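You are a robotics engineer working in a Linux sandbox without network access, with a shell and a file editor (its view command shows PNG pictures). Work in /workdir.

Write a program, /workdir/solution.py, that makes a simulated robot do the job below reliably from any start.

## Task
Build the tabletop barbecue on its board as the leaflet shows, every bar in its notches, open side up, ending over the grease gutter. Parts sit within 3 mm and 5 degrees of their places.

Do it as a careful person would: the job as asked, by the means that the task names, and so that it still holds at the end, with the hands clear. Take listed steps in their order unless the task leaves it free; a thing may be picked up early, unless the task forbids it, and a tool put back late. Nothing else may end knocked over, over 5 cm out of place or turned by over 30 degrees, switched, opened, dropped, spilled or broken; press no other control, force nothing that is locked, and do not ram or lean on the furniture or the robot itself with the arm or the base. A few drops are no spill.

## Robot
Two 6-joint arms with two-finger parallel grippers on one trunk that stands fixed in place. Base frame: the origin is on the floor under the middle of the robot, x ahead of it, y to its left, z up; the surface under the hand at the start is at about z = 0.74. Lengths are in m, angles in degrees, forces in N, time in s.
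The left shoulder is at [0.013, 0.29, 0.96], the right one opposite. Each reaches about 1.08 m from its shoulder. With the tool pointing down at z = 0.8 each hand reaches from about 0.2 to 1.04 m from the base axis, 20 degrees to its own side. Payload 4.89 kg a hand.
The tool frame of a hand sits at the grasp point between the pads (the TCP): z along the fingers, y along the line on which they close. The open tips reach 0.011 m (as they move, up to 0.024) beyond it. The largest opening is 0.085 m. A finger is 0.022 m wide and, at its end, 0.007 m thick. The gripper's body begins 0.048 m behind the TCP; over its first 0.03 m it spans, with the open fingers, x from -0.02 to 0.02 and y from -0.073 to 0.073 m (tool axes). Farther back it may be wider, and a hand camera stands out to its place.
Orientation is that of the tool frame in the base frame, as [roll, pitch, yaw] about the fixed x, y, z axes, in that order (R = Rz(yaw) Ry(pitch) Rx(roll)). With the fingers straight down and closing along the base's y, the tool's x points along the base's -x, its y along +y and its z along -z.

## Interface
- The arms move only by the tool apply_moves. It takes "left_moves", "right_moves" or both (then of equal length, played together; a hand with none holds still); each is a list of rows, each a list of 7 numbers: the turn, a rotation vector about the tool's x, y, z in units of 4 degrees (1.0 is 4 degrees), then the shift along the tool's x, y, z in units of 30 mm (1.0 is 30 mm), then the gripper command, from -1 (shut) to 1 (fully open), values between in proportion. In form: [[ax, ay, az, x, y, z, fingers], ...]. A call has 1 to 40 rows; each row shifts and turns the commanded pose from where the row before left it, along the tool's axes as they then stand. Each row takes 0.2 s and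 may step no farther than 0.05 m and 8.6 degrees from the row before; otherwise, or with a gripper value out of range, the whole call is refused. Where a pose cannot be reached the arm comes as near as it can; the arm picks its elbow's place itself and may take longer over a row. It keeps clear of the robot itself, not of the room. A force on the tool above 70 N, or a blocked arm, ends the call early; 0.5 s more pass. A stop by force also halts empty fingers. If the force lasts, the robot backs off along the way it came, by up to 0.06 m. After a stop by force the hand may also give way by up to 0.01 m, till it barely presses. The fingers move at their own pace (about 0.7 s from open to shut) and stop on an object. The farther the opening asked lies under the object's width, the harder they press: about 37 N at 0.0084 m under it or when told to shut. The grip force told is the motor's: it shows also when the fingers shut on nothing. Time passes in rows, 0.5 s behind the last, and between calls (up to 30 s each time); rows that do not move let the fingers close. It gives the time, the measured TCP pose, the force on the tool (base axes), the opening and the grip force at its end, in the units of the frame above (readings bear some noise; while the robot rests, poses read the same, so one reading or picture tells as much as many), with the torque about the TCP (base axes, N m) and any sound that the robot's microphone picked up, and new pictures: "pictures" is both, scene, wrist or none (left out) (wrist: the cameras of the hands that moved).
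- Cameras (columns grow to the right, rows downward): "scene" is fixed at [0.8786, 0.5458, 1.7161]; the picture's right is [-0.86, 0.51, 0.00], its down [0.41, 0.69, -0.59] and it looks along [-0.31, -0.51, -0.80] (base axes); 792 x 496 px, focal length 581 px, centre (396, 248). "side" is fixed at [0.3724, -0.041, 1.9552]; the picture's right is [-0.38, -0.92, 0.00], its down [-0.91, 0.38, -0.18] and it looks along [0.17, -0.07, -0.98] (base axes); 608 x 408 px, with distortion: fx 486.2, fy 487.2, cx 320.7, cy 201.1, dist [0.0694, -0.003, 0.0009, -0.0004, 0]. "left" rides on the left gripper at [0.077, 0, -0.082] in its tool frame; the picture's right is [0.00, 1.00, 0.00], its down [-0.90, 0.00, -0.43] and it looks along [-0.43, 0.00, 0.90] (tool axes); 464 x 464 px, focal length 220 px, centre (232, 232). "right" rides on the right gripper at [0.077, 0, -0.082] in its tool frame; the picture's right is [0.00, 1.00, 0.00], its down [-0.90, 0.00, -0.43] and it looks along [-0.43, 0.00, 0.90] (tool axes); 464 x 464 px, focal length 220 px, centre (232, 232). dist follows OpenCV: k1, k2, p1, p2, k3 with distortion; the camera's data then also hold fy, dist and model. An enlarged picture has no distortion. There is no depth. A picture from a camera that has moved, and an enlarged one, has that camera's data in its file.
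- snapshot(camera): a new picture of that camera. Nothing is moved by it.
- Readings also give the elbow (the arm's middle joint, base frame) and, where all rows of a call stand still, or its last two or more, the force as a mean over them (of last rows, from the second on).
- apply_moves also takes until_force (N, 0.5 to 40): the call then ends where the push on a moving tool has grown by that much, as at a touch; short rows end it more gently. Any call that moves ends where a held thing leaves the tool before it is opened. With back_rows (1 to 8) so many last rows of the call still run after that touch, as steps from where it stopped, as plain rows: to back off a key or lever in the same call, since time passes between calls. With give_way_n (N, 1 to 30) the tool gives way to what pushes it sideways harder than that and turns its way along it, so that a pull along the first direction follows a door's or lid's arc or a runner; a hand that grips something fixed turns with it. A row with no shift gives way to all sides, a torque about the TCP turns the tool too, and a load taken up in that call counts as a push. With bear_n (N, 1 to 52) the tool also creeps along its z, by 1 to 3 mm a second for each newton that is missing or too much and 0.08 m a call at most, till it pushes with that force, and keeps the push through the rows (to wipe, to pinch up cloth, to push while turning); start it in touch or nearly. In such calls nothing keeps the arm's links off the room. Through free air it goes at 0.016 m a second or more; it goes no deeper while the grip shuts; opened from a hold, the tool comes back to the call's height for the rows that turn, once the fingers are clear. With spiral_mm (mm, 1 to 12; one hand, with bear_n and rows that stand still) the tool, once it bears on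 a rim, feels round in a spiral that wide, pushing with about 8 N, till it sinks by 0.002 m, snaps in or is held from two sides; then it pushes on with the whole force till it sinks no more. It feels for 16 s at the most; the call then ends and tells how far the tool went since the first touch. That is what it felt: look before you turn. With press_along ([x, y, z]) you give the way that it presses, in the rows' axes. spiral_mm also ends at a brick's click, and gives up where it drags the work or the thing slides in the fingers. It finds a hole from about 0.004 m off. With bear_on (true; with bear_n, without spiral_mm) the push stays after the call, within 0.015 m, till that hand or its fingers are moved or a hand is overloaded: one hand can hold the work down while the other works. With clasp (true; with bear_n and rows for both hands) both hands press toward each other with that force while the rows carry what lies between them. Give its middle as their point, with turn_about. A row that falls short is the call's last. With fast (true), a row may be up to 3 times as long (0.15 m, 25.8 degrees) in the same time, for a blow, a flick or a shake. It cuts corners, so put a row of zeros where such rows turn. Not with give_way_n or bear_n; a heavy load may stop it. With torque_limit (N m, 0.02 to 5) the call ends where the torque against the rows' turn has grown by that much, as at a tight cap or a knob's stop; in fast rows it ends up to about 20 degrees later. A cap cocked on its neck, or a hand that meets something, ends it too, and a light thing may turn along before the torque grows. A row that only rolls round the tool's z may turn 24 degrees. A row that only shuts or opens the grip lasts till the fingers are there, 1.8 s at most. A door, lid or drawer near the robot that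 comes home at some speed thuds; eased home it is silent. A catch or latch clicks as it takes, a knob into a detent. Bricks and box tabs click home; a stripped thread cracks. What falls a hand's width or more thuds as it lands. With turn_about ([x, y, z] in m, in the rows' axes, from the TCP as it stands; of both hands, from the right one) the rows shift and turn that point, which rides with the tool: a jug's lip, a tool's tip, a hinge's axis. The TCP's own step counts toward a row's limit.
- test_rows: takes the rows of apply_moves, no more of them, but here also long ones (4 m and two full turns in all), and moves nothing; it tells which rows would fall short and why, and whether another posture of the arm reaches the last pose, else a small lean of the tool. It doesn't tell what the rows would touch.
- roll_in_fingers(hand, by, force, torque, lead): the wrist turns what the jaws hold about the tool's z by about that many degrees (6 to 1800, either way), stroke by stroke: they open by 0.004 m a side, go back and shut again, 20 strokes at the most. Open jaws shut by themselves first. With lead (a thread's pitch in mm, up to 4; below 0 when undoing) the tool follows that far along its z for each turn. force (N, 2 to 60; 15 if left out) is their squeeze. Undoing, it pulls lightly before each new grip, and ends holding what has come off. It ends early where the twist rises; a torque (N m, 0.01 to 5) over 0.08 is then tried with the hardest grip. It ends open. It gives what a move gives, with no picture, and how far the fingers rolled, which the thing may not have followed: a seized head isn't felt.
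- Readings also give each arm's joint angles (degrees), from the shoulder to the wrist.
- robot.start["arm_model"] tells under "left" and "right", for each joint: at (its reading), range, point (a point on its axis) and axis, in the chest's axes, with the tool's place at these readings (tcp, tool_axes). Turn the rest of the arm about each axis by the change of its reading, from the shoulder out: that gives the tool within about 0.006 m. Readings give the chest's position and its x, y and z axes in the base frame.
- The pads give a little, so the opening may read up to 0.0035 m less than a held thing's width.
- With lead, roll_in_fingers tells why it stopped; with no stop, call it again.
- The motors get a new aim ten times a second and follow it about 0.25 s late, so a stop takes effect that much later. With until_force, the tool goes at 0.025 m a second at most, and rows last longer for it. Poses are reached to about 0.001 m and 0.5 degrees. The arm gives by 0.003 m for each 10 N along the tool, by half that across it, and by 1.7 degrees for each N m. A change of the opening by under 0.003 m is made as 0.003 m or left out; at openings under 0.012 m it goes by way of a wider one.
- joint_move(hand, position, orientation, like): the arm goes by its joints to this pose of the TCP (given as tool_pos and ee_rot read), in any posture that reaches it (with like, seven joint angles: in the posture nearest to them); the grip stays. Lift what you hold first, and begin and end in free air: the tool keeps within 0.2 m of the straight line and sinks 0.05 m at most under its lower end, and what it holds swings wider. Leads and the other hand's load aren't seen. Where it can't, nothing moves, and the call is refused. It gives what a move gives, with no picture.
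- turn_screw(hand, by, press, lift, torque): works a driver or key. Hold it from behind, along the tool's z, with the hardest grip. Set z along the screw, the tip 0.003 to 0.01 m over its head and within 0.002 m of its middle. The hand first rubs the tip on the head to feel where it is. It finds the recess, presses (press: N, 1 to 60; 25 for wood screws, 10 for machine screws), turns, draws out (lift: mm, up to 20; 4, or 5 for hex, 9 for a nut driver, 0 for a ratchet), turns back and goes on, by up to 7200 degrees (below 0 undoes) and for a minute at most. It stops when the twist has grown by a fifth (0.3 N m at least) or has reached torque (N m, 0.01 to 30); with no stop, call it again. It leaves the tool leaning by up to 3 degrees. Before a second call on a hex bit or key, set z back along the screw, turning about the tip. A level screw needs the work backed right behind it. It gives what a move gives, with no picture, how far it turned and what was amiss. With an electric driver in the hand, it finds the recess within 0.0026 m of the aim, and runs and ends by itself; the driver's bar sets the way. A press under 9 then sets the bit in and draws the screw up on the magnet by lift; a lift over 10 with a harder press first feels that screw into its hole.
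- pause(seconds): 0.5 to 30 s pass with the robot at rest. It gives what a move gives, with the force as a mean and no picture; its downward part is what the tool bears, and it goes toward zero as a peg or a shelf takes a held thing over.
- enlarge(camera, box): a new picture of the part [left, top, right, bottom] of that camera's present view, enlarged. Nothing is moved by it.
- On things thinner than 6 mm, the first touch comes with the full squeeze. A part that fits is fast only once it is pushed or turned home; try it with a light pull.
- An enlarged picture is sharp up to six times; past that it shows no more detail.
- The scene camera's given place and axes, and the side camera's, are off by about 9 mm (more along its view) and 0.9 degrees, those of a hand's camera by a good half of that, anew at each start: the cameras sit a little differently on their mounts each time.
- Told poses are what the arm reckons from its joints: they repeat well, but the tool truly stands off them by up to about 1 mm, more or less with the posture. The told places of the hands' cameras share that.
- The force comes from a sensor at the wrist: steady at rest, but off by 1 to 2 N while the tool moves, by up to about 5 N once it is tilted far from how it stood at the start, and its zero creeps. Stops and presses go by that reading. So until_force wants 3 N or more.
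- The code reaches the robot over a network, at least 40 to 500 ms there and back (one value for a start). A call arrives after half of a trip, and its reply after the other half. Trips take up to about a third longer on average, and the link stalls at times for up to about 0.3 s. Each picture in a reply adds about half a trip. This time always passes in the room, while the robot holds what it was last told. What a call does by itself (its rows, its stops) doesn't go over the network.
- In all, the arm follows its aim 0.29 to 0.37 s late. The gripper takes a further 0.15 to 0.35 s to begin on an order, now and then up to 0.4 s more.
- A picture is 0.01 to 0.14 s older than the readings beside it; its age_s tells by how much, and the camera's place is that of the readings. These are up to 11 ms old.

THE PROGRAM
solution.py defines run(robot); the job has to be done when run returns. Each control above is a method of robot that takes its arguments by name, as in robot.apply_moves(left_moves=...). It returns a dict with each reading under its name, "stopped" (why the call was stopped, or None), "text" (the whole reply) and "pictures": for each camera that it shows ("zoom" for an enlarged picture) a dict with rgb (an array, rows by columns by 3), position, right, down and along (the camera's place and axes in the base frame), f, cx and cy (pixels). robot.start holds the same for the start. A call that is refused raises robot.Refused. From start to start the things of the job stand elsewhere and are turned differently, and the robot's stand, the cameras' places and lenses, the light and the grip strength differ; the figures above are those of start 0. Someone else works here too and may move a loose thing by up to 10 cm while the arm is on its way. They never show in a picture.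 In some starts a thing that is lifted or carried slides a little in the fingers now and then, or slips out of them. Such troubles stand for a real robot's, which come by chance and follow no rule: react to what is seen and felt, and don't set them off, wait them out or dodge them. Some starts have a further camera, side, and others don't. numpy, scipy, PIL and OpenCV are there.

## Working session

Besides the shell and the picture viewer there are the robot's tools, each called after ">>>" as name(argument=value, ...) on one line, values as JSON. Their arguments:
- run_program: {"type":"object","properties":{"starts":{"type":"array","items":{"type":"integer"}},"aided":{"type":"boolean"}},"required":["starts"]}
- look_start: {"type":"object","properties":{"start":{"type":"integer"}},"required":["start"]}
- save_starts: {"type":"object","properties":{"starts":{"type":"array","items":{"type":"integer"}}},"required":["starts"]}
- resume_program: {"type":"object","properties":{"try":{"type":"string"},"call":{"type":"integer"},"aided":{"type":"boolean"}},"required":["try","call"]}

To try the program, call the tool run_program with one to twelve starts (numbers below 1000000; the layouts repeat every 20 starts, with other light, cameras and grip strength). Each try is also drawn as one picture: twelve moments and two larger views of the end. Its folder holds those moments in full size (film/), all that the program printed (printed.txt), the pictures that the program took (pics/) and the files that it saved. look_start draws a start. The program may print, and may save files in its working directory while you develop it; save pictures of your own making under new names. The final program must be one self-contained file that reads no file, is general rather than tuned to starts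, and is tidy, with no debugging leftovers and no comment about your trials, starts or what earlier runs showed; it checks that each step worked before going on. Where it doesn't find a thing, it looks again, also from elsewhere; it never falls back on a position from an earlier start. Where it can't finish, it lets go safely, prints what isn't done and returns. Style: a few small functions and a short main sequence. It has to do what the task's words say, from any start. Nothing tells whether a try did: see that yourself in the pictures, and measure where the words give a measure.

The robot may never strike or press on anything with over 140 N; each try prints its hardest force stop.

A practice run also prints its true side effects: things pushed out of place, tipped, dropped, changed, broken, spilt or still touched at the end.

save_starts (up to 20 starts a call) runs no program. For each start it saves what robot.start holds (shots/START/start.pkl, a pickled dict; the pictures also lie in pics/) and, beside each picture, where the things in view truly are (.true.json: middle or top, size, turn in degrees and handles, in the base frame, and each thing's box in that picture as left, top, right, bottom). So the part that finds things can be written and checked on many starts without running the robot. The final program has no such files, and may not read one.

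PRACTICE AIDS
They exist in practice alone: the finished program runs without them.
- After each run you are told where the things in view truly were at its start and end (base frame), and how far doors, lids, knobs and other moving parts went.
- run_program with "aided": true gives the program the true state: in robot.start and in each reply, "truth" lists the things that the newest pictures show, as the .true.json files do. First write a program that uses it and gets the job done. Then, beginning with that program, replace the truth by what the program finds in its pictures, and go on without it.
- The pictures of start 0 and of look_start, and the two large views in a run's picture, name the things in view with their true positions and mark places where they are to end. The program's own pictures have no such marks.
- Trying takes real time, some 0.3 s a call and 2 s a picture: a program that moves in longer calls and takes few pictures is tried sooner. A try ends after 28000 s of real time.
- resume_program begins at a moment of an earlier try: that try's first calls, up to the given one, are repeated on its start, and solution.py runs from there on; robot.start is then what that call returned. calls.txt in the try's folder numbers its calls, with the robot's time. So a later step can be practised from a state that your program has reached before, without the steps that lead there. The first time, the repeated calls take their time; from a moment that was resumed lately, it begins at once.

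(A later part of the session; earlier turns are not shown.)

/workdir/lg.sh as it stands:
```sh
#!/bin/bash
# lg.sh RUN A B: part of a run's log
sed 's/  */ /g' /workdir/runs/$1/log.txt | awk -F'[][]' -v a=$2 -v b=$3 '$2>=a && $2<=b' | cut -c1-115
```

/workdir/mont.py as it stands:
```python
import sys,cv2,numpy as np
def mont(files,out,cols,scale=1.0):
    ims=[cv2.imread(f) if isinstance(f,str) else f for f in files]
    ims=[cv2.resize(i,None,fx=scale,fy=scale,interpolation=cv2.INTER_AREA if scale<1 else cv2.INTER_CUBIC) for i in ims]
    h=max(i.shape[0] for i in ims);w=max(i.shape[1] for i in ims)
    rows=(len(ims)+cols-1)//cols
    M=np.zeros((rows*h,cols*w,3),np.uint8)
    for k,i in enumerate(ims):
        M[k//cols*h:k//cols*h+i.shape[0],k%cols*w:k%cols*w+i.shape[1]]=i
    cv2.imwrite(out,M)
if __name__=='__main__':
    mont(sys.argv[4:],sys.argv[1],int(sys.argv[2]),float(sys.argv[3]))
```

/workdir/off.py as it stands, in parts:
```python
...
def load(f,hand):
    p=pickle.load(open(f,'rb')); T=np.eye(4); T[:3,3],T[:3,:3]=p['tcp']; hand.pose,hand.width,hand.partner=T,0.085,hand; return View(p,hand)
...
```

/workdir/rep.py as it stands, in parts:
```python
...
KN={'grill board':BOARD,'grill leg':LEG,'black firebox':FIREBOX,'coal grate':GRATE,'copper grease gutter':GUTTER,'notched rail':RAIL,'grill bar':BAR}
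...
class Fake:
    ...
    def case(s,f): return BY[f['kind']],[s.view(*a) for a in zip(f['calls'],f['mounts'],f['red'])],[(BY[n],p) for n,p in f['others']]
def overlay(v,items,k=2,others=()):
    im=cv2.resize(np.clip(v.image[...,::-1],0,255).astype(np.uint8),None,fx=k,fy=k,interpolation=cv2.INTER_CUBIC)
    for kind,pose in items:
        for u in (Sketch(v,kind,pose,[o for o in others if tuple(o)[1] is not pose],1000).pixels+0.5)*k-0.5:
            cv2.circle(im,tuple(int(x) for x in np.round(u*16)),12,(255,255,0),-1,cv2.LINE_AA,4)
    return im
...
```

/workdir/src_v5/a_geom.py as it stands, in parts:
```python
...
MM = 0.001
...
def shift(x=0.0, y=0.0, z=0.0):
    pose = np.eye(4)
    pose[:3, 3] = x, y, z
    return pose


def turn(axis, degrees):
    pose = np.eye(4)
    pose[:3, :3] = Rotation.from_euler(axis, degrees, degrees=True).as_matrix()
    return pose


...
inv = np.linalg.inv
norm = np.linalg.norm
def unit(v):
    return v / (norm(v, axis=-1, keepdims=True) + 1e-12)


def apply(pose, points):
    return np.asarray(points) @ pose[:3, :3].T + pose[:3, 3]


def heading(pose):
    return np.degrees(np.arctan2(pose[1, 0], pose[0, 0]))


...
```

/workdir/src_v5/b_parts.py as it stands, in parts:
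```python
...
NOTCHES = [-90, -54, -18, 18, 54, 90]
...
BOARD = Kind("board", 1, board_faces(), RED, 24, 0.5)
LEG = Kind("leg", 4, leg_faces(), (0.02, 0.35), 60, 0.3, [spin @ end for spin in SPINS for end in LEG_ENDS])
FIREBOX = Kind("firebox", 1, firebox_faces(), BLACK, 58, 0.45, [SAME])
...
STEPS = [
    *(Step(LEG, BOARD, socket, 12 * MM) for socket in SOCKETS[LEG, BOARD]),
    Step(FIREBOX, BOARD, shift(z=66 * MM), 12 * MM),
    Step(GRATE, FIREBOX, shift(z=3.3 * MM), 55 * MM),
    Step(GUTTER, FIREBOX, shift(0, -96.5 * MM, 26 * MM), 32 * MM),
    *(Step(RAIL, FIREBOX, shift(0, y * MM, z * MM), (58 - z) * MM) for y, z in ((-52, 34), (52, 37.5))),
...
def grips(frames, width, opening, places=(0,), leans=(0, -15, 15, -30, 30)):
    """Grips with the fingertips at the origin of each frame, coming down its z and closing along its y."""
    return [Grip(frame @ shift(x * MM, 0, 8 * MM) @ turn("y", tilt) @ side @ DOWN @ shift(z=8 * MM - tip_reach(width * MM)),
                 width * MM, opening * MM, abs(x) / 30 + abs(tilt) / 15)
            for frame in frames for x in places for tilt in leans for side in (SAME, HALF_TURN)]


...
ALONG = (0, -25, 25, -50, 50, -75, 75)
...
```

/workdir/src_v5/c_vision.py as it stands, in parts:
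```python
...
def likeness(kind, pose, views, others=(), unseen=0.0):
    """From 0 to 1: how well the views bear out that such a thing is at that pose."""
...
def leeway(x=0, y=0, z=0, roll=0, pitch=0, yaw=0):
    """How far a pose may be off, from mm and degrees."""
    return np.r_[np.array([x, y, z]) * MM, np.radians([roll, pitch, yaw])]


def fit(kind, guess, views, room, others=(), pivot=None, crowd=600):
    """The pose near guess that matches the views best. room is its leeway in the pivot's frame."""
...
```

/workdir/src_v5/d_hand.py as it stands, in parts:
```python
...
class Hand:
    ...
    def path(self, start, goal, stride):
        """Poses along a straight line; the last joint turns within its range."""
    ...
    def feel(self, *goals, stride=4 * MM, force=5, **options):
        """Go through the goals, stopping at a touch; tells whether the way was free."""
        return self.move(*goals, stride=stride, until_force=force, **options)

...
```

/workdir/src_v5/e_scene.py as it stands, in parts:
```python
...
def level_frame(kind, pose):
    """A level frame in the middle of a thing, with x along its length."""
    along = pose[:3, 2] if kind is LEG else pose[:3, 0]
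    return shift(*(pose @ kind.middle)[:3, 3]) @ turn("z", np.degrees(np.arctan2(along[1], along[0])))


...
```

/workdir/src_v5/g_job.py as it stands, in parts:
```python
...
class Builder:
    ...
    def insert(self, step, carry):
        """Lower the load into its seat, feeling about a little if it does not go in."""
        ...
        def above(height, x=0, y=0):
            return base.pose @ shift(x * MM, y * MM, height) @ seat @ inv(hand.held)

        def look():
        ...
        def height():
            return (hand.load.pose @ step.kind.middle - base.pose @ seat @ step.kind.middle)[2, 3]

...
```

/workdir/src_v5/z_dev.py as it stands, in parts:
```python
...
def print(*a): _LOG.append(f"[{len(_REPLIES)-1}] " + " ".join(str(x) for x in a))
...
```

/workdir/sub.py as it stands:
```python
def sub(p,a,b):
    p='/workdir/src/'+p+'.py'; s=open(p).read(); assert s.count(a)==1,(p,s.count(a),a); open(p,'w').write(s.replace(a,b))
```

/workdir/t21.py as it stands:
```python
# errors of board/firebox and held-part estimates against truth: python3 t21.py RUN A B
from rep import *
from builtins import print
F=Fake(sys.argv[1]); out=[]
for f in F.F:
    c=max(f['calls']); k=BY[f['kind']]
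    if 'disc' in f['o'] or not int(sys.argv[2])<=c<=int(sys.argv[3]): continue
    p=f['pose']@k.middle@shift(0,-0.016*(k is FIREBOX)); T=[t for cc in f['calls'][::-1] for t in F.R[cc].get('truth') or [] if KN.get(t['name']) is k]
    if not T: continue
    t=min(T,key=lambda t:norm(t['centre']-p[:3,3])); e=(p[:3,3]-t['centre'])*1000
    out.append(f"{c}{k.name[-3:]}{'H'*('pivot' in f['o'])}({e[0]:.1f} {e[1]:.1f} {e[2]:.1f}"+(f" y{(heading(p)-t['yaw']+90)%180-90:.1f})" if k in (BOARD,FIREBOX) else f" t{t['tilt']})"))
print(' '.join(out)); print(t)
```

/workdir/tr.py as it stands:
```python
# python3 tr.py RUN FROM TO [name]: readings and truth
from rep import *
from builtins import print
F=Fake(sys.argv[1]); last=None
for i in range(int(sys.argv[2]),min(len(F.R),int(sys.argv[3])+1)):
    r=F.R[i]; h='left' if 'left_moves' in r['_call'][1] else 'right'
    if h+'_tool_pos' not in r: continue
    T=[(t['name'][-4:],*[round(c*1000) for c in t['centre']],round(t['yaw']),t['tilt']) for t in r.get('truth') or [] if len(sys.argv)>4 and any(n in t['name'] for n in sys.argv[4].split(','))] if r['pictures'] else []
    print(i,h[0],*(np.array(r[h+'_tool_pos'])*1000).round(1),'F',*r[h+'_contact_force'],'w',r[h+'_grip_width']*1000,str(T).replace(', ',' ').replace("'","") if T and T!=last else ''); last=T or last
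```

```bash
cd /workdir && cat > e_tmp.py <<'EOF'
from sub import sub
sub('g_job','''            if not (hand.feel(above(entry, *nudge), above(6 * MM, *nudge), force=force)
                    and hand.feel(above(-0.7 * MM, *nudge), stride=2 * MM, force=force)) and height() > 2 * MM:
                look()
            if height() < 3 * MM:
                return
''','''            if hand.feel(above(entry, *nudge), above(6 * MM, *nudge), force=force):
                hand.feel(above(-4 * MM, *nudge), stride=0.7 * MM, force=force)
            if height() > 3 * MM:
                look()
            if height() < 4 * MM:
                return
''')
EOF
python3 e_tmp.py; rm e_tmp.py; python3 t24.py '016_*' | sed 's/  */ /g'; ./lg.sh 016_start61 76 150 | head -30; python3 tr.py 016_start61 78 150 leg | grep "(" | cut -c1-170 | awk 'NR<5 || NR%6==0'
```

```text
016_start43 58 leg [-2.8 0.6 1.4 -2.1 0.5 -0.3] 0 2.9
016_start46 175 notched rail [-0.4 -0.3 4.1 -0.4 0.3 1.9] 0 0.3
016_start56 246 grill bar [ 0. 0.5 2.9 -0. 0.8 0.9] 2 1.9
016_start57 34 leg [-0.7 -0.2 29.5 -0.1 -0.3 0.4] 0 0.3
016_start57 106 firebox [ 0.4 0.9 3.4 -0.1 1.1 -0.8] 1 0.1
016_start57 249 grill bar [-0.9 -0.6 3. -0.6 -0.6 0. ] 2 2.0
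016_start57 316 grill bar [ 0.2 -0. 2.6 0.2 0. 0.6] 2 1.8
016_start58 150 grease gutter [-0.9 0.3 6.7 -0.2 0.2 0.7] 1 0.5
016_start60 98 leg [-0.2 -0.2 21.1 0.9 -0.3 -3. ] 0 0.3
016_start61 224 grease gutter [ 0.8 0.7 11. 0.4 0.9 1.5] 1 0.5
leg 49 mean [-0.1 -0.1 0. 0.2 -0.2 0.1] rms [0.66 0.48 0.4 0.79 0.49 0.98] max [2.8 1.2 1.4 2.1 1.2 3.4]
firebox 11 mean [ 0.3 -0.1 1.2 0.6 -0.2 -0.1] rms [0.87 0.99 1.33 0.89 0.91 0.58] max [1.5 1.8 2.2 1.5 1.5 1.3]
coal grate 12 mean [ 0.1 -0.3 0. 0.1 -0.3 0.1] rms [0.66 0.64 0.31 0.62 0.64 0.54] max [1.2 1.1 0.7 0.9 1. 1.1]
grease gutter 10 mean [-0. -0.1 0.2 0.1 -0.1 0.5] rms [0.86 0.5 0.58 0.78 0.43 0.85] max [1.9 1. 1.6 1.4 0.9 1.4]
notched rail 23 mean [-0.1 -0.1 -0.1 -0.1 -0. 0.5] rms [0.52 0.7 0.33 0.59 0.67 0.7 ] max [1.2 1.6 1. 1.3 1.5 1.5]
grill bar 70 mean [-0.1 0. 0.1 -0.2 0.1 -0.2] rms [0.67 0.5 0.62 0.78 0.47 0.61] max [2. 1.2 2.4 2. 1. 1.3]
[76] fit leg True [0.47, 0.46] [-0.2 -0.2 0. ] [ 0. 0. -0.]
[80] STOP stopped in row 10 (left hand): the held thing left the tool; the comma [[-0.9, 0.1, -0.3]]
[80] Trouble: the leg slipped out of the fingers
[89] fit leg True [0.58, 0.7, 0.65] [-0.3 0. 0. ] [ 0. 0. -0.]
[89] verify leg True [-0.3 0.2 0. ] 0.0
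[89] LACK leg 1
[106] fit firebox True [0.66, 0.73, 0.74, 0.69] [-0. -0. -0.] [ 0. 0. -0.1]
[106] fit coal grate True [0.53, 0.55, 0.71, 0.69] [-0.1 -0.5 0. ] [ 0. 0. -0.]
[106] fit leg holder True [0.69, 0.68, 0.81, 0.8] [-0.1 -0.4 0. ] [ 0. 0. -0.1]
[106] fit leg True [0.61, 0.4, 0.56, 0.51] [-0.4 0. 0. ] [ 0. 0. -0.]
[106] verify leg True [-0.2 0.4 0. ] 0.0
[106] fit leg True [0.52, 0.36, 0.5, 0.45] [-0.8 0.5 0. ] [ 0. 0. -0.]
[106] verify leg True [-0. 0.9 0. ] 0.0
[106] fit leg True [0.22, 0.68, 0.6, 0.68] [-0.1 -0.1 0. ] [ 0. 0. -0.]
[106] verify leg True [-0.1 -0.1 0. ] 0.0
[106] fit rail stand True [0.54, 0.52, 0.52, 0.59] [ 0.2 0.2 -0. ] [ 0. 0. -0.1]
[106] fit notched rail True [0.55, 0.46, 0.52, 0.56] [0.4 0.6 0. ] [0. 0. 0.3]
[106] fit notched rail True [0.57, 0.37, 0.44, 0.39] [ 0.5 -0.3 -0. ] [ 0. 0. -0.1]
[106] fit grease gutter True [0.83, 0.75, 0.68, 0.71] [ 0.4 -0.2 0. ] [ 0. 0. -0.2]
[106] fit bar rack True [0.48, 0.61, 0.55, 0.56] [0. 0.4 0. ] [ 0. 0. -0.1]
[106] fit grill bar True [0.66, 0.55, 0.67, 0.67] [0.1 0.4 0. ] [ 0. 0. -0.]
[106] fit grill bar True [0.69, 0.57, 0.52, 0.68] [-0.4 0. 0. ] [0. 0. 0.5]
[106] fit grill bar True [0.51, 0.52, 0.66, 0.58] [-0. 0.4 -0. ] [ 0. 0. -0.]
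[106] fit grill bar True [0.82, 0.71, 0.65, 0.7] [-0.1 0.4 0. ] [ 0. 0. -0.]
[106] fit grill bar True [0.0, 0.64, 0.69, 0.71] [ 0. -0.3 0. ] [0. 0. 0.1]
[106] fit grill bar True [0.52, 0.65, 0.66, 0.55] [ 1.2 -0.4 0.2] [ 0. -0. -0.2]
[106] LACK leg 1
[106] Trouble: no leg is to be had
[124] fit firebox True [0.81, 0.66, 0.68, 0.71] [0.2 0.1 0. ] [0. 0. 0.1]
[124] fit coal grate True [0.59, 0.67, 0.68, 0.7] [0.5 0.3 0. ] [ 0. 0. -0.1]
80 l 626.0 237.7 891.1 F -0.9 0.1 -0.3 w 0.0 [( leg 623 236 748 -61 90) ( leg 585 138 785 -122 0) ( leg 456 -109 785 -152 0) ( leg 577 -113 785 -157 0)]
85 l 637.0 254.2 979.7 F 0.0 -0.1 -0.3 w 84.8 [( leg 623 236 748 -59 90) ( leg 585 138 785 -122 0) ( leg 456 -109 785 -152 0) ( leg 577 -113 785 -157 0)]
```

```bash
cd /workdir && cat > t26.py <<'EOF'
# true end errors (mm) in the firebox frame, from the last truths of aided runs
from rep import *
from builtins import print
for d in sorted(sum((glob.glob('runs/'+g) for g in sys.argv[1:]),[])):
    R,_=pickle.load(open(d+'/rec.pkl','rb')); T={}
    for r in [r for r in R if r['pictures']][-3:]:
        for t in r.get('truth') or []: T[t['name'],tuple(t['centre'])]=t
    f=[t for t in T.values() if 'firebox' in t['name']]; b=[t for t in T.values() if 'board' in t['name']]
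    if not f or not b or f[0]['centre'][2]<0.8: continue
    bars=np.array([t['centre'] for t in T.values() if t['name']=='grill bar']); u=np.linalg.svd(bars-bars.mean(0))[2][0]; y=np.degrees(np.arctan2(u[1],u[0])); y=f[0]['yaw']+np.clip((y-f[0]['yaw']+90)%180-90,-.5,.5)
    B=shift(*f[0]['centre'])@turn('z',y)@inv(FIREBOX.middle)@shift(0,0.016); out=[]
    for t in T.values():
        k=KN.get(t['name'])
        if k in (None,LEG,FIREBOX): continue
        p=apply(inv(B),t['centre']); e=p if k is BOARD else min((p-(s.seat@k.middle)[:3,3] for s in STEPS if s.kind is k),key=norm)
        out.append('%s(%.1f %.1f)'%(k.name.split()[-1][:2],*e[:2]*1000))
    print(d[-2:],*out)
EOF
python3 t26.py '016_*' '015_*'
```

```text
40 bo(0.1 -0.9) gr(0.2 0.1) ra(-1.0 -0.2) ra(-0.7 -0.3) ba(-1.8 0.0) ba(-1.5 -0.0) ba(-2.1 0.1) ba(-1.8 0.1) ba(-0.4 -0.1) ba(-1.1 0.1) gu(-0.2 -0.3)
41 bo(-0.4 -1.0) gr(0.6 -2.0) ra(-0.0 -1.0) ra(1.2 -0.9) ba(-0.2 -1.2) ba(-0.2 -1.1) ba(0.8 -1.1) ba(-0.2 -0.3) ba(0.8 -0.4) ba(-0.1 -1.3) gu(0.1 -0.5)
42 bo(-0.6 1.0) gr(0.4 -0.0) ra(-2.0 -1.0) ra(-0.2 0.0) ba(-1.8 -0.3) ba(-0.8 0.7) ba(-0.8 0.8) ba(-1.8 -0.2) ba(-1.8 -0.1) ba(-0.7 0.9) gu(0.9 -0.6)
43 bo(0.5 -0.7) gr(0.5 -0.7) ra(-0.1 -0.5) ra(-0.0 -0.1) ba(-0.6 0.7) ba(-0.2 1.6) ba(0.4 0.5) ba(0.8 1.4) ba(0.1 2.2) ba(0.9 0.1) gu(0.0 0.4)
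44 bo(0.7 -1.9) gr(0.5 0.1) ra(-0.6 -0.2) ra(-1.4 0.2) ba(-1.1 -0.2) ba(-1.0 0.2) ba(-0.9 0.5) ba(-0.7 0.9) ba(-1.5 0.2) ba(-0.3 -0.3) gu(0.5 0.2)
45 bo(0.9 -0.0) gr(-0.1 -1.0) ra(-1.2 -1.0) ra(-0.1 -0.9) ba(-0.7 -0.4) ba(-0.6 0.5) ba(0.4 0.3) ba(-0.6 -0.7) ba(-0.4 0.1) ba(0.6 -0.0) gu(-0.7 -0.6)
47 bo(0.9 -1.5) gr(0.9 -1.5) ra(-1.0 -1.1) ra(-0.6 -0.5) ba(-0.7 -1.4) ba(-0.8 -0.2) ba(-0.3 0.3) ba(-0.6 1.0) ba(-0.5 -0.2) ba(-0.0 -0.5) gu(0.3 0.7)
48 bo(0.1 -1.0) gr(0.1 -1.0) ra(-0.7 -1.0) ra(-1.1 -0.7) ba(-0.7 -0.1) ba(-0.6 0.3) ba(-0.2 -0.3) ba(-0.5 -0.4) ba(-1.4 0.1) ba(-0.3 0.4) gu(1.2 0.2)
49 bo(0.0 -1.7) gr(0.0 -1.7) ra(-0.3 -0.9) ra(-0.1 -0.5) ba(-1.3 -1.6) ba(-0.4 -1.9) ba(-0.7 -1.5) ba(-1.0 -1.1) ba(-1.1 -1.6) ba(-0.2 -1.9) gu(-0.2 -0.3)
50 bo(-0.0 -1.7) gr(0.9 -1.3) ra(0.2 -0.2) ra(-0.2 -0.9) ba(-0.2 -1.0) ba(-0.3 0.2) ba(-0.3 -0.7) ba(-0.1 -0.4) ba(-0.7 -0.6) ba(0.3 -0.5) gu(0.7 0.4)
51 bo(0.1 -1.0) gr(0.1 -1.0) ra(-1.1 -1.0) ra(-1.7 -1.0) ba(-2.0 -1.4) ba(-2.0 -0.5) ba(-2.0 -0.7) ba(-1.0 -0.8) ba(-1.0 -0.9) ba(-1.0 -1.1) gu(-0.3 -1.5)
43 bo(0.5 -0.7) gr(-0.5 -0.9) ra(-0.0 -0.5) ra(-1.1 -0.3) ba(-0.7 1.5) ba(-1.2 1.3) ba(-0.9 2.3) ba(-1.4 2.1) ba(0.4 0.3) ba(-0.4 2.1) gu(0.2 0.4)
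46 bo(0.4 -2.0) gr(0.3 -1.0) ra(-0.4 -0.1) ra(0.0 0.1) ba(-1.4 -0.7) ba(-0.3 -1.1) ba(-1.4 0.4) ba(-0.3 0.0) ba(-0.3 -0.4) ba(-0.2 -0.8) gu(-0.5 0.4)
52 bo(-0.8 0.6) gr(0.9 -0.4) ra(0.1 0.2) ra(0.0 0.1) ba(-0.0 0.3) ba(-1.0 0.9) ba(-0.3 0.5) ba(-0.5 0.6) ba(-0.6 0.7) ba(0.1 0.4) gu(-0.3 -0.1)
53 bo(0.9 -0.7) gr(0.9 -0.7) ra(-1.0 -0.5) ra(-0.3 -0.4) ba(-0.1 0.9) ba(-0.7 0.8) ba(-1.0 0.7) ba(-0.3 0.7) ba(-1.2 -0.3) ba(-0.7 0.7) gu(0.3 -1.2)
54 bo(-0.6 -1.0) gr(-0.7 0.0) ra(-1.1 -0.3) ra(-0.2 -0.6) ba(-1.3 -0.4) ba(-1.1 -0.6) ba(-0.7 -1.7) ba(-1.6 -1.0) ba(-1.4 -1.1) ba(-1.3 -0.2) gu(-0.4 -0.0)
55 bo(1.5 0.1) gr(0.5 0.0) ra(-0.9 -0.0) ra(-0.1 -1.0) ba(-0.3 0.4) ba(-1.3 -0.5) ba(-1.2 -0.3) ba(-1.2 -0.2) ba(-0.2 0.1) ba(-0.2 -0.0) gu(0.5 0.5)
56 bo(-0.1 -1.7) gr(0.1 -0.7) ra(-0.3 -0.7) ra(-0.6 -0.5) ba(-0.4 -0.6) ba(-0.7 -0.7) ba(-1.0 -0.8) ba(-0.1 -0.1) ba(-0.4 -0.3) ba(-0.7 -0.4) gu(-0.1 -0.1)
57 bo(-0.6 -1.0) gr(-0.6 -1.0) ra(-1.1 -1.0) ra(-1.0 -0.9) ba(-1.8 -1.2) ba(-0.8 -0.1) ba(-0.7 0.6) ba(-0.8 -1.3) ba(-0.8 -1.2) ba(-0.8 -0.1) gu(-0.4 -0.5)
58 bo(0.6 0.1) gr(0.6 0.1) ra(-0.8 -0.2) ra(0.0 0.3) ba(-1.1 0.3) ba(-0.9 0.5) ba(0.2 0.7) ba(-1.7 0.7) ba(-1.6 0.9) ba(-0.3 0.1) gu(0.0 0.2)
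59 bo(0.3 -1.0) gr(-0.7 -0.9) ra(-1.1 -1.0) ra(-0.4 -0.7) ba(-0.7 -0.1) ba(-1.6 -0.1) ba(-1.4 -0.1) ba(-1.3 -0.1) ba(-1.1 -0.1) ba(-1.2 -0.1) gu(-0.7 0.3)
60 bo(-0.4 -0.9) gr(0.7 0.0) ra(0.1 -0.2) ra(0.2 -0.6) ba(-0.7 -0.0) ba(-0.6 -0.9) ba(0.6 -0.8) ba(-0.1 -0.6) ba(0.1 -0.5) ba(0.3 -0.3) gu(0.4 -0.0)
61 bo(-0.4 -1.0) gr(0.6 -1.0) ra(-1.0 -1.0) ra(0.2 -1.0) ba(-0.2 -0.2) ba(-1.2 -1.1) ba(-0.2 -0.2) ba(-0.2 -0.3) ba(-0.2 -0.4) ba(-1.2 -0.3) gu(1.1 -1.5)
```

```bash
cd /workdir; python3 t21.py 016_start43 130 370 | head -1 | cut -c1-2600; cat > /tmp/q.py <<'EOF'
import sys; sys.path.insert(0,'/workdir')
from rep import *
from builtins import print
S=collections.defaultdict(list); Q=collections.defaultdict(list)
for d in sorted(glob.glob('runs/01[156]_*')):
    try: R,_=pickle.load(open(d+'/rec.pkl','rb'))
    except OSError: continue
    seen={}; sb={}
    for r in R:
        T=r.get('truth') or []
        f=[t for t in T if 'firebox' in t['name'] and t['centre'][2]>0.83]; ra=[t for t in T if 'rail' in t['name'] and .856<=t['centre'][2]<=.862]
        if not f or len(ra)<2 or not r['pictures']: continue
        ba=[t for t in T if 'bar' in t['name'] and .876<=t['centre'][2]<=.878]
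        u=unit(np.subtract(*[t['centre'] for t in sorted(ra,key=lambda t:-t['centre'][2])])[:2]); B=inv(shift(*f[0]['centre'])@turn('z',f[0]['yaw']))
        seen[len(ba)]=np.mean([apply(B,t['centre'])[0] for t in ra])
        if ba: sb[len(ba)]=np.sort([apply(B,t['centre'])[0] for t in ba])-NOTCHES[:len(ba)]
    for k,v in seen.items(): S[k].append(v)
    for k,v in sb.items():
        if abs(v).max()<4: Q[k].append(v)
print({k:(round(np.mean(v),2),len(v)) for k,v in sorted(S.items())})
for k,v in sorted(Q.items()): print(k,np.mean(v,0).round(2))
EOF
python3 /tmp/q.py
```

```text
131legH(0.4 0.9 -0.1 t0) 133legH(0.9 0.7 -0.7 t0) 132ard(1.5 0.4 -0.0 y-0.0) 139ard(1.5 0.3 -0.0 y-0.1) 139leg(0.9 0.2 -0.0 t0) 147leg(-0.5 -0.0 -0.0 t0) 147leg(-0.7 0.4 -0.0 t0) 147leg(-0.4 0.5 -0.0 t0) 147leg(-0.5 0.5 -0.0 t0) 151box(0.9 1.6 -0.0 y0.7) 157boxH(0.9 1.1 -0.1 y-0.3) 159boxH(0.3 1.2 -0.3 y-0.3) 158ard(1.2 0.4 -0.0 y0.0) 172ard(-0.3 0.2 -0.0 y-0.1) 172box(0.5 0.3 -0.0 y-0.2) 175ate(-0.7 0.5 0.0 t0) 181ateH(-0.1 0.5 1.2 t0) 183ateH(-0.7 0.9 1.1 t0) 182box(0.3 0.3 -0.0 y-0.2) 187ateH(-0.7 0.8 0.3 t0) 191box(0.1 0.3 -0.0 y-0.2) 191ate(-0.2 0.6 -0.7 t0) 194ter(0.1 0.9 0.0 t0) 200terH(-0.3 0.3 1.0 t0) 202terH(-0.3 -0.4 0.1 t1) 201box(0.0 0.1 -0.0 y-0.2) 208box(0.1 -0.0 -0.0 y-0.2) 208ter(-0.0 0.1 -0.0 t0) 211ail(0.1 0.6 0.0 t0) 217ailH(-0.1 0.3 0.8 t0) 219ailH(-0.3 0.1 1.0 t0) 218box(0.1 -0.0 -0.0 y-0.2) 225box(0.1 -0.2 -0.0 y-0.1) 225ail(-0.5 -0.0 -0.0 t0) 227ail(-0.2 0.1 0.0 t0) 233ailH(0.3 0.2 0.8 t0) 235ailH(0.5 0.3 1.5 t0) 234box(0.0 -0.2 -0.0 y-0.2) 241box(-0.2 -0.2 -0.0 y-0.2) 241ail(-0.2 0.5 -0.5 t0) 244bar(0.1 0.5 0.0 t0) 250barH(1.1 0.1 -0.3 t2) 252barH(1.1 -0.4 -1.3 t2) 251box(-0.5 -0.2 -0.0 y-0.2) 258box(-0.5 -0.2 -0.0 y-0.3) 258bar(-0.4 0.1 -0.5 t2) 260bar(-0.6 0.5 -0.0 t0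) 266barH(0.2 0.3 0.5 t2) 268barH(0.5 -0.2 -0.7 t2) 267box(-0.6 -0.1 -0.0 y-0.2) 274box(-0.6 0.0 -0.0 y-0.2) 274bar(-0.1 -0.2 -0.5 t2) 276bar(-0.2 0.2 0.0 t0) 282barH(0.6 0.3 0.4 t2) 284barH(1.1 0.4 -0.7 t2) 283box(-0.7 0.0 -0.0 y-0.2) 290box(-0.6 0.1 -0.0 y-0.2) 290bar(-0.0 0.6 -0.5 t2) 292bar(0.2 0.3 -0.0 t0) 298barH(0.3 0.7 -0.2 t2) 300barH(1.3 -0.1 -0.7 t2) 299box(-0.7 0.1 -0.0 y-0.2) 306box(-0.7 0.2 -0.0 y-0.2) 306bar(-0.4 0.3 -0.5 t2) 308bar(-0.6 -0.1 -0.0 t0) 314barH(0.4 -0.2 0.2 t2) 316barH(1.1 -0.3 -1.0 t2) 315box(-0.7 0.2 -0.0 y-0.2) 322box(-0.7 0.2 -0.0 y-0.2) 322bar(-1.0 -0.2 -0.5 t2) 329bar(-0.3 0.0 -0.5 t2) 329bar(-0.0 0.6 -0.5 t2) 329bar(-0.0 0.4 -0.5 t2) 329bar(-0.3 -0.1 -0.5 t2) 332bar(-1.0 -0.1 1.0 t2) 338barH(-0.1 -0.1 -0.8 t4) 340barH(-1.0 0.4 -1.0 t2) 339box(-0.8 0.2 -0.0 y-0.2) 346box(-0.8 0.3 -0.0 y-0.2) 346bar(-1.1 -0.0 -0.5 t2) 348bar(-0.1 0.2 -0.0 t0) 354barH(0.9 0.3 -0.2 t2) 356barH(0.9 0.0 -0.5 t2) 355box(-0.7 0.4 -0.0 y-0.3) 362box(-0.6 0.4 -0.0 y-0.3) 362bar(-0.8 0.6 -0.5 t2) 369bar(-0.8 0.5 -0.5 t2) 369bar(0.2 0.1 -0.5 t2) 369bar(0.5 1.4 -0.5 t2) 369bar(0.3 0.4 -0.5 t2) 369bar(0.2 -0.1 -0.5 t2) 369bar(-1.0 0.5 -0.5 t2)
{0: (np.float64(-0.0), 34), 1: (np.float64(-0.0), 34), 2: (np.float64(-0.0), 34), 3: (np.float64(-0.0), 34), 4: (np.float64(-0.0), 34), 5: (np.float64(-0.0), 34), 6: (np.float64(-0.0), 34)}
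```

```bash
cd /workdir && sed -i 's/\[0\] for t in ra\])/[0]*1000 for t in ra])/; s/\[0\] for t in ba\])/[0]*1000 for t in ba])/' /tmp/q.py && python3 /tmp/q.py | sed 's/np.float64//g'; ./lg.sh 016_start43 28 140 | grep -v "fit board" | head -48; python3 t21.py 016_start43 28 128 | head -1 | cut -c1-1500
```

```text
{0: ((-0.13), 34), 1: ((-0.18), 34), 2: ((-0.36), 34), 3: ((-0.42), 34), 4: ((-0.4), 34), 5: ((-0.49), 34), 6: ((-0.46), 34)}
1 [-0.26]
2 [-0.75 -0.36]
3 [-0.75 -0.78 -0.3 ]
4 [-0.72 -0.78 -0.66 -0.19]
5 [-0.75 -0.74 -0.78 -0.86 -0.23]
6 [-0.72 -0.64 -0.63 -0.85 -0.61 -0.25]
[29] fit leg True [0.57, 0.65] [-0.6 1.5 0. ] [0. 0. 0.]
[35] fit leg HELD True [0.6, 0.49] [-1.4 -0.3 1.4] [-0. 0.1 0. ]
[37] fit leg HELD True [0.5, 0.71] [-1.6 -0.4 -0.5] [-0.1 0. 0. ]
[38] STOP stopped in row 6 (right hand): the force on the tool changed by as muc [[-0.4, -0.1, -1.4]]
[40] fit leg HELD True [0.49, 0.75] [-1.3 -0.4 0.5] [-0.1 0.1 0. ]
[42] fit leg HELD True [0.47, 0.65] [-1.3 -0.4 0.4] [-0.1 0.1 0. ]
[48] fit leg True [0.61, 0.55] [-0.8 -0.1 0. ] [ 0. 0. -0.]
[48] verify leg True [-0.8 -0.1 0. ] 0.0
[52] fit leg True [0.58, 0.52] [-0.8 -0.6 0. ] [0. 0. 0.]
[58] fit leg HELD True [0.5, 0.66] [ 1.2 -0.2 0.6] [ 0.2 0.4 -0. ]
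[60] fit leg HELD True [0.53, 0.61] [ 0.5 -0.1 1.1] [ 0. 2.7 -0. ]
[61] STOP stopped in row 6 (left hand): the force on the tool changed by as much [[0.4, 0.0, 1.2]]
[63] fit leg HELD True [0.48, 0.62] [ 0.7 -0.1 -0.2] [ 0.1 3. -0. ]
[65] fit leg HELD True [0.52, 0.51] [ 0.5 -0.1 0.1] [ 0.1 2.7 -0. ]
[66] STOP stopped in row 6 (left hand): the force on the tool changed by as much [[0.4, 0.1, 0.6]]
[68] fit leg HELD True [0.46, 0.64] [ 0.6 -0.1 0. ] [ 0.1 3.2 -0. ]
[70] fit leg HELD True [0.53, 0.58] [ 0.7 -0.1 -0.3] [ 0.1 2.6 -0. ]
[71] STOP stopped in row 6 (left hand): the force on the tool changed by as much [[0.4, -0.1, 0.2]]
[73] fit leg HELD True [0.46, 0.57] [ 0.7 -0.1 0.2] [ 0.1 3.2 -0. ]
[75] fit leg HELD True [0.51, 0.54] [ 0.4 -0.1 0.2] [ 0.1 3.3 -0. ]
[81] fit leg True [0.43, 0.44] [-1.6 -2.1 0. ] [0. 0. 0.]
[81] verify leg False [-0.3 -2.7 0. ] 0.0
[81] Trouble: the leg does not sit in its place
[89] fit leg True [0.48, 0.42, 0.44] [-1. -1.9 0. ] [0. 0. 0.]
[89] verify leg True [-1. -1.9 0. ] 0.0
[89] found leg [ 0.561 -0.225 0.785] 81 0 0.41
[92] fit leg True [0.55, 0.65] [0.3 0.2 0. ] [0. 0. 0.]
[98] fit leg HELD True [0.48, 0.64] [-0.6 -0.3 -0.8] [ 0.1 -2.3 0. ]
[100] fit leg HELD True [0.44, 0.68] [-0.5 -0.4 -0.1] [ 0.1 -2.5 0. ]
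[106] fit leg True [0.65, 0.5] [-0.4 0. 0. ] [0. 0. 0.]
[106] verify leg True [-0.4 0. 0. ] 0.0
[109] fit leg True [0.56, 0.5] [-0.9 -0. 0. ] [0. 0. 0.]
[115] fit leg HELD True [0.5, 0.73] [ 0.3 -0.1 0.3] [ 0. 2.1 -0. ]
[117] fit leg HELD True [0.52, 0.64] [ 0.8 -0.2 -0.5] [-0. 2.3 -0. ]
[123] fit leg True [0.58, 0.53] [-0.2 0.3 0. ] [ 0. 0. -0.]
[123] verify leg True [-0.4 -0. 0. ] 0.0
[125] fit leg True [0.48, 0.53] [-0.2 0.3 0. ] [0. 0. 0.]
[131] fit leg HELD True [0.54, 0.67] [ 0.5 0.1 -0.4] [-0. 1.3 -0. ]
[133] fit leg HELD True [0.54, 0.59] [0.4 0.1 0.5] [-0. 2. -0.]
[139] fit leg True [0.59, 0.58] [0. 0.2 0. ] [0. 0. 0.]
[139] verify leg True [ 0. 0.2 -0. ] 0.0
29leg(-0.2 1.0 0.0 t0) 35legH(0.8 0.9 -0.6 t0) 37legH(1.1 0.5 -0.0 t0) 36ard(0.2 0.5 -0.0 y-0.0) 40legH(1.0 1.0 -0.2 t0) 42legH(1.0 0.8 0.3 t0) 41ard(0.1 0.3 -0.0 y-0.0) 48ard(-0.7 0.7 -0.0 y0.1) 48leg(-0.9 0.1 -0.0 t0) 52leg(1.6 1.0 0.0 t0) 58legH(0.3 0.8 0.3 t0) 60legH(0.6 0.1 -0.3 t0) 59ard(-1.3 1.0 -0.0 y-0.0) 63legH(1.0 0.5 -0.5 t0) 65legH(1.1 0.6 -0.2 t0) 64ard(-1.7 1.2 -0.0 y-0.0) 68legH(1.1 0.4 -0.4 t0) 70legH(1.0 0.5 -0.2 t0) 69ard(-1.7 1.3 -0.0 y-0.0) 73legH(1.1 0.7 -0.3 t0) 75legH(1.2 0.8 -0.4 t0) 74ard(-1.7 1.2 -0.0 y-0.0) 81ard(-1.3 1.2 -0.0 y-0.1) 81leg(1.0 0.6 -0.0 t0) 89leg(-0.4 0.0 -0.0 t0) 92leg(-0.8 0.6 -0.0 t0) 98legH(0.3 0.5 0.6 t1) 100legH(0.1 0.2 0.7 t0) 99ard(-0.4 0.9 -0.0 y-0.0) 106ard(-0.3 1.1 -0.0 y-0.1) 106leg(-0.5 0.8 -0.0 t0) 109leg(1.5 0.6 0.0 t0) 115legH(0.4 1.0 0.2 t0) 117legH(0.3 1.3 0.3 t0) 116ard(1.0 0.6 -0.0 y0.1) 123ard(1.5 0.4 -0.0 y0.1) 123leg(1.2 0.3 -0.0 t0) 125leg(0.5 1.6 0.0 t0)
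```

```bash
cd /workdir && python3 - <<'EOF'
from sub import sub
sub('b_parts','grips([shift(z=8.5 * MM)], 20, 28, ALONG)','grips([shift(z=8.5 * MM)], 20, 26, ALONG)')
EOF
cat > t27.py <<'EOF'
# board refinement variants during leg insertion
from rep import *
from builtins import print
F=Fake(sys.argv[1]); ims=[]
for f in F.F:
    if f['kind']!='board' or not int(sys.argv[2])<=max(f['calls'])<=int(sys.argv[3]): continue
    k,V,O=F.case(f); t=[t for t in F.R[f['calls'][0]]['truth'] if 'board' in t['name']][0]; out=[]
    for p in f['guess'],f['pose'],fit(k,f['guess'],V,leeway(3,3,yaw=1),O,crowd=600),shift(0.003)@f['pose']:
        out.append('(%.1f %.1f y%.1f) %.3f'%(*(p[:2,3]-t['centre'][:2])*1000,(heading(p)-t['yaw']+90)%180-90,likeness(k,p,V,O)))
    print(f['calls'],*out)
    if not ims: ims=[overlay(v,[(k,f['pose'])],2,O) for v in V]
cv2.imwrite('v/a.png',np.hstack(ims))
EOF
python3 t27.py 016_start43 55 108
```

```text
[57, 59] (-0.7 0.7 y0.1) 0.650 (-1.3 1.0 y-0.0) 0.530 (1.2 0.7 y0.1) 0.872 (1.7 1.0 y-0.0) 0.867
[59, 64] (-1.3 1.0 y-0.0) 0.518 (-1.7 1.2 y-0.0) 0.513 (1.2 0.8 y0.1) 0.898 (1.3 1.2 y-0.0) 0.906
[64, 69] (-1.7 1.2 y-0.0) 0.516 (-1.7 1.3 y-0.0) 0.518 (1.3 0.8 y0.1) 0.907 (1.3 1.3 y-0.0) 0.902
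[69, 74] (-1.7 1.3 y-0.0) 0.518 (-1.7 1.2 y-0.0) 0.518 (1.4 0.8 y0.1) 0.919 (1.3 1.2 y-0.0) 0.898
[79, 81] (-1.7 1.2 y-0.0) 0.496 (-1.3 1.2 y-0.1) 0.527 (1.4 0.8 y-0.0) 0.884 (1.7 1.2 y-0.1) 0.881
[97, 99] (-1.3 1.2 y-0.1) 0.817 (-0.4 0.9 y-0.0) 0.835 (-0.2 0.8 y-0.1) 0.832 (2.6 0.9 y-0.0) 0.640
[104, 106] (-0.4 0.9 y-0.0) 0.843 (-0.3 1.1 y-0.1) 0.856 (-0.2 1.0 y-0.1) 0.855 (2.7 1.1 y-0.1) 0.621
```

View /workdir/v/a.png

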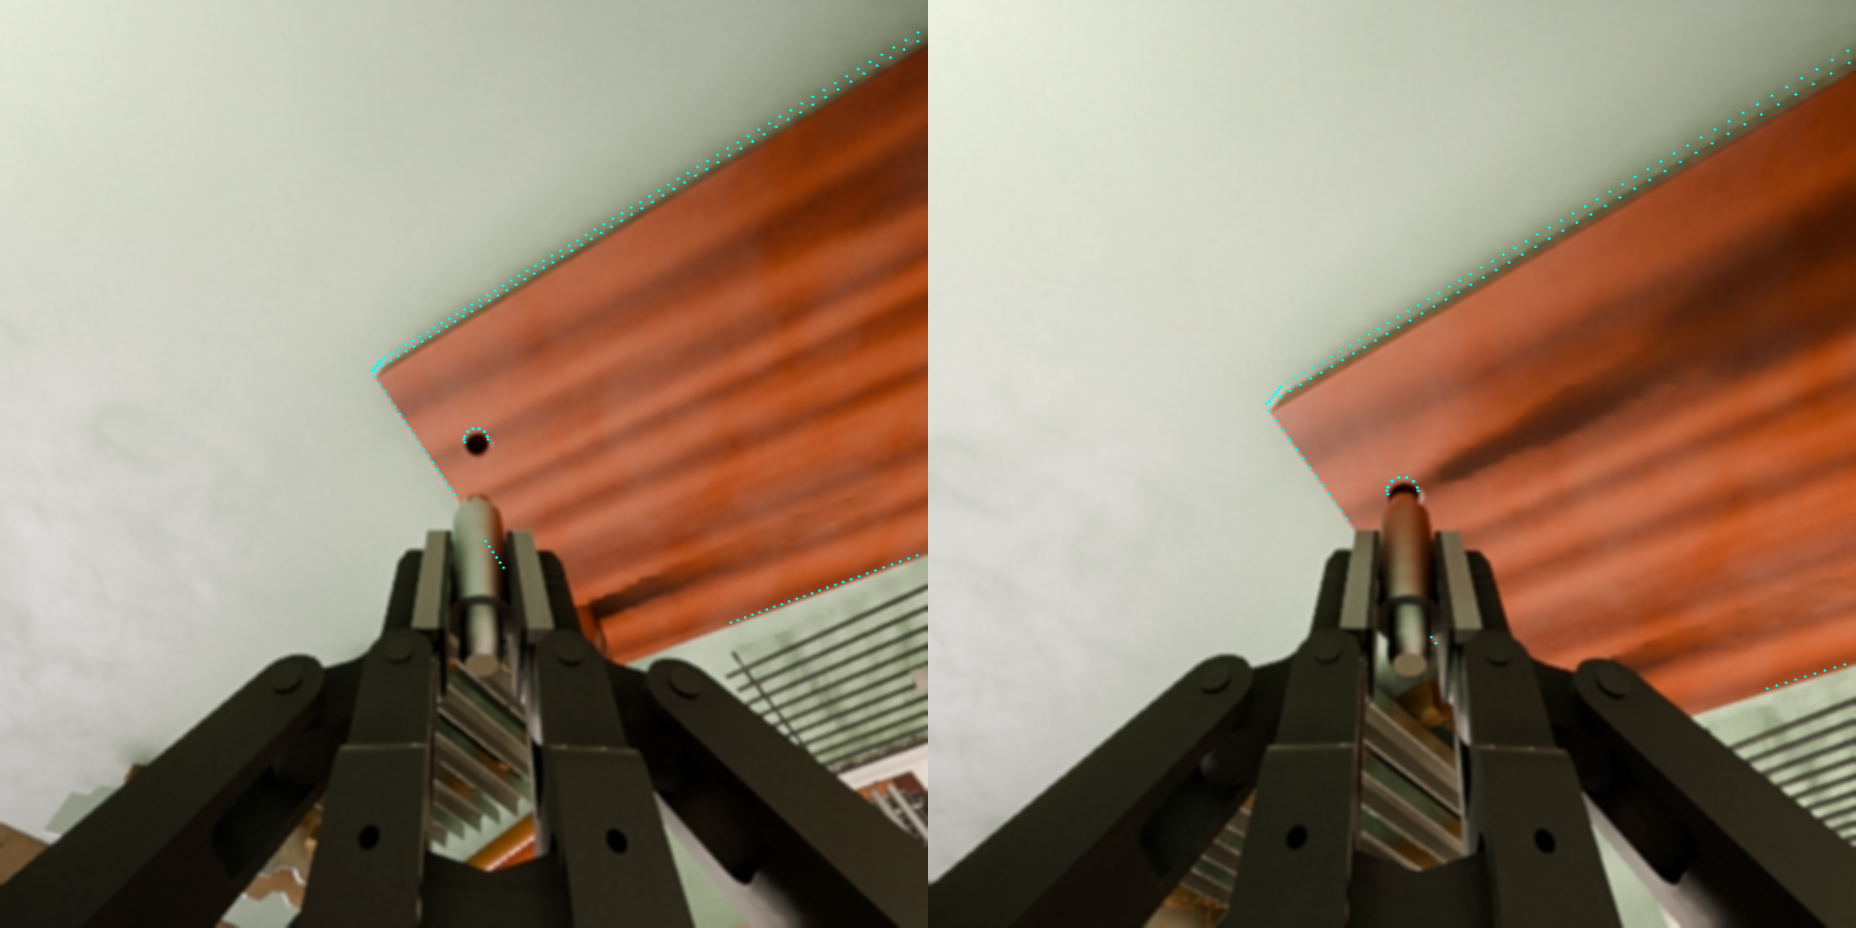

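```bash
cd /workdir; cat > t28.py <<'EOF'
# base refinement, local vs crowd: python3 t28.py RUNGLOBS
from rep import *
from builtins import print
S=collections.defaultdict(list)
for d in sorted(sum((glob.glob('runs/'+g) for g in sys.argv[1:]),[])):
    F=Fake(d[5:]); L=[f for f in F.F if 'disc' not in f['o']]
    for a,f in zip(L,L[1:]):
        if f['o'].get('crowd',1)!=0: continue
        k,V,O=F.case(f); T=[t for c in f['calls'] for t in F.R[c].get('truth') or [] if KN.get(t['name']) is k]
        if not T: continue
        s=3 if k is BOARD else 1.5
        new=fit(k,f['guess'],V,leeway(s,s,yaw=s/3),O,pivot=level_frame(k,f['guess']),crowd=600); e=[((p@k.middle@shift(0,-0.016*(k is FIREBOX)))[:2,3]-T[0]['centre'][:2])*1000 for p in (f['pose'],new)]
        key=(k.name,a['kind'] if 'pivot' in a['o'] else 'after'); S[key].append([norm(x) for x in e])
        if norm(e[0]-e[1])>1.3: print(d[5:],f['calls'],key,*np.round(e,1),[round(float(likeness(k,p,V,O)),2) for p in (f['pose'],new)],flush=True)
for k,v in S.items(): print(k,len(v),np.sqrt(np.mean(np.square(v),0)).round(2),np.max(v,0).round(1))
EOF
(timeout 570 python3 t28.py '016_*' > /tmp/a.txt 2>&1 & timeout 570 python3 t28.py '015_*' > /tmp/b.txt 2>&1; wait); cat /tmp/a.txt /tmp/b.txt | sed 's/  */ /g' | cut -c1-120 | tail -60
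cat >> t24.py <<'EOF'
for k,v in S.items(): v=np.array(v); print(k,[(w,*np.sqrt(np.mean(np.square(v[:,:2]*(1-w)+v[:,3:5]*w),0)).round(2).tolist()) for w in (0,.33,.5,1)])
EOF
python3 t24.py '01[156]_*' | tail -6
```

```text
016_start43 [57, 59] ('board', 'leg') [-1.3 1. ] [1.2 0.7] [0.53, 0.87]
016_start43 [59, 64] ('board', 'leg') [-1.7 1.2] [1.2 0.8] [0.51, 0.9]
016_start43 [64, 69] ('board', 'leg') [-1.7 1.3] [1.3 0.8] [0.52, 0.91]
016_start43 [69, 74] ('board', 'leg') [-1.7 1.2] [1.4 0.8] [0.52, 0.92]
016_start43 [79, 81] ('board', 'after') [-1.3 1.2] [1.4 0.8] [0.53, 0.88]
016_start46 [164, 166] ('firebox', 'after') [0. 0.5] [-1.3 0.9] [0.64, 0.66]
016_start46 [174, 176] ('firebox', 'notched rail') [-0. 0.5] [-1.5 -0. ] [0.59, 0.62]
016_start46 [190, 192] ('firebox', 'notched rail') [-0. 0.4] [-1. 1.2] [0.65, 0.68]
016_start54 [207, 209] ('firebox', 'grill bar') [-0.3 0.7] [-0.1 -0.9] [0.63, 0.66]
016_start54 [214, 216] ('firebox', 'after') [-0.2 0.8] [-0.1 -0.7] [0.69, 0.64]
016_start54 [223, 225] ('firebox', 'grill bar') [-0.2 0.8] [ 0.3 -0.8] [0.61, 0.67]
016_start54 [230, 232] ('firebox', 'after') [-0.1 0.9] [-0.1 -0.5] [0.68, 0.62]
016_start54 [246, 248] ('firebox', 'after') [-0.1 1. ] [ 0.1 -0.4] [0.66, 0.63]
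016_start54 [255, 257] ('firebox', 'grill bar') [-0.1 1. ] [-1. -0.1] [0.56, 0.63]
016_start57 [266, 268] ('firebox', 'grill bar') [-0.9 0.6] [ 0.5 -0. ] [0.61, 0.73]
016_start61 [164, 166] ('board', 'after') [0.2 0.2] [ 2.7 -0.1] [0.66, 0.77]
016_start61 [247, 249] ('firebox', 'after') [0.8 0.1] [ 0.8 -1.4] [0.62, 0.69]
016_start61 [256, 258] ('firebox', 'notched rail') [0.7 0.1] [ 0.2 -1.3] [0.65, 0.69]
016_start61 [263, 265] ('firebox', 'after') [0.6 0.1] [ 0.4 -1.2] [0.61, 0.64]
('board', 'leg') 55 [0.93 0.89] [2.2 1.7]
('board', 'after') 63 [1.72 1.71] [12.1 11.6]
('board', 'firebox') 12 [0.73 0.69] [1.2 1.3]
('firebox', 'coal grate') 13 [0.77 0.73] [1.4 1.5]
('firebox', 'grease gutter') 12 [0.69 0.94] [1.5 1.7]
('firebox', 'after') 120 [0.74 0.86] [1.6 1.9]
('firebox', 'notched rail') 25 [0.72 1.03] [1.2 1.6]
('firebox', 'grill bar') 73 [0.73 0.79] [1.5 1.7]
015_start41 [140, 142] ('firebox', 'grease gutter') [0.3 0.2] [-0.2 -1.2] [0.46, 0.57]
015_start41 [157, 159] ('firebox', 'notched rail') [0.5 0.2] [ 0.5 -1.2] [0.58, 0.6]
015_start41 [173, 175] ('firebox', 'notched rail') [0.2 0.5] [-0.2 -1.1] [0.61, 0.67]
015_start41 [180, 182] ('firebox', 'after') [1.2 0.5] [ 1.2 -1. ] [0.57, 0.64]
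015_start42 [140, 142] ('firebox', 'grease gutter') [-0.2 -0.4] [-0.7 -1.8] [0.44, 0.61]
015_start48 [140, 142] ('firebox', 'grease gutter') [-0.1 0.8] [-0.8 -0.5] [0.48, 0.58]
015_start48 [157, 162] ('firebox', 'grease gutter') [-0.1 1.1] [-0.9 2.4] [0.51, 0.62]
('board', 'leg') 59 [1.01 1.05] [1.9 2. ]
('board', 'after') 56 [0.84 0.84] [2. 2.]
('board', 'firebox') 11 [0.74 0.69] [1.3 1.2]
('firebox', 'coal grate') 12 [0.93 0.9 ] [1.4 1.6]
('firebox', 'after') 110 [0.89 0.95] [1.5 1.9]
('firebox', 'grease gutter') 16 [0.92 1.34] [1.4 2.6]
('firebox', 'notched rail') 23 [0.96 1.2 ] [1.5 2.2]
('firebox', 'grill bar') 66 [0.86 0.85] [1.5 1.8]
leg [(0, 0.6, 0.54), (0.33, 0.56, 0.51), (0.5, 0.57, 0.5), (1, 0.7, 0.5)]
firebox [(0, 0.78, 1.03), (0.33, 0.71, 0.99), (0.5, 0.69, 0.97), (1, 0.75, 0.93)]
coal grate [(0, 0.78, 0.53), (0.33, 0.71, 0.54), (0.5, 0.69, 0.54), (1, 0.66, 0.55)]
grease gutter [(0, 0.7, 0.63), (0.33, 0.67, 0.6), (0.5, 0.67, 0.59), (1, 0.68, 0.57)]
notched rail [(0, 0.64, 0.72), (0.33, 0.6, 0.7), (0.5, 0.59, 0.7), (1, 0.63, 0.71)]
grill bar [(0, 0.66, 0.53), (0.33, 0.64, 0.52), (0.5, 0.64, 0.52), (1, 0.72, 0.55)]
```

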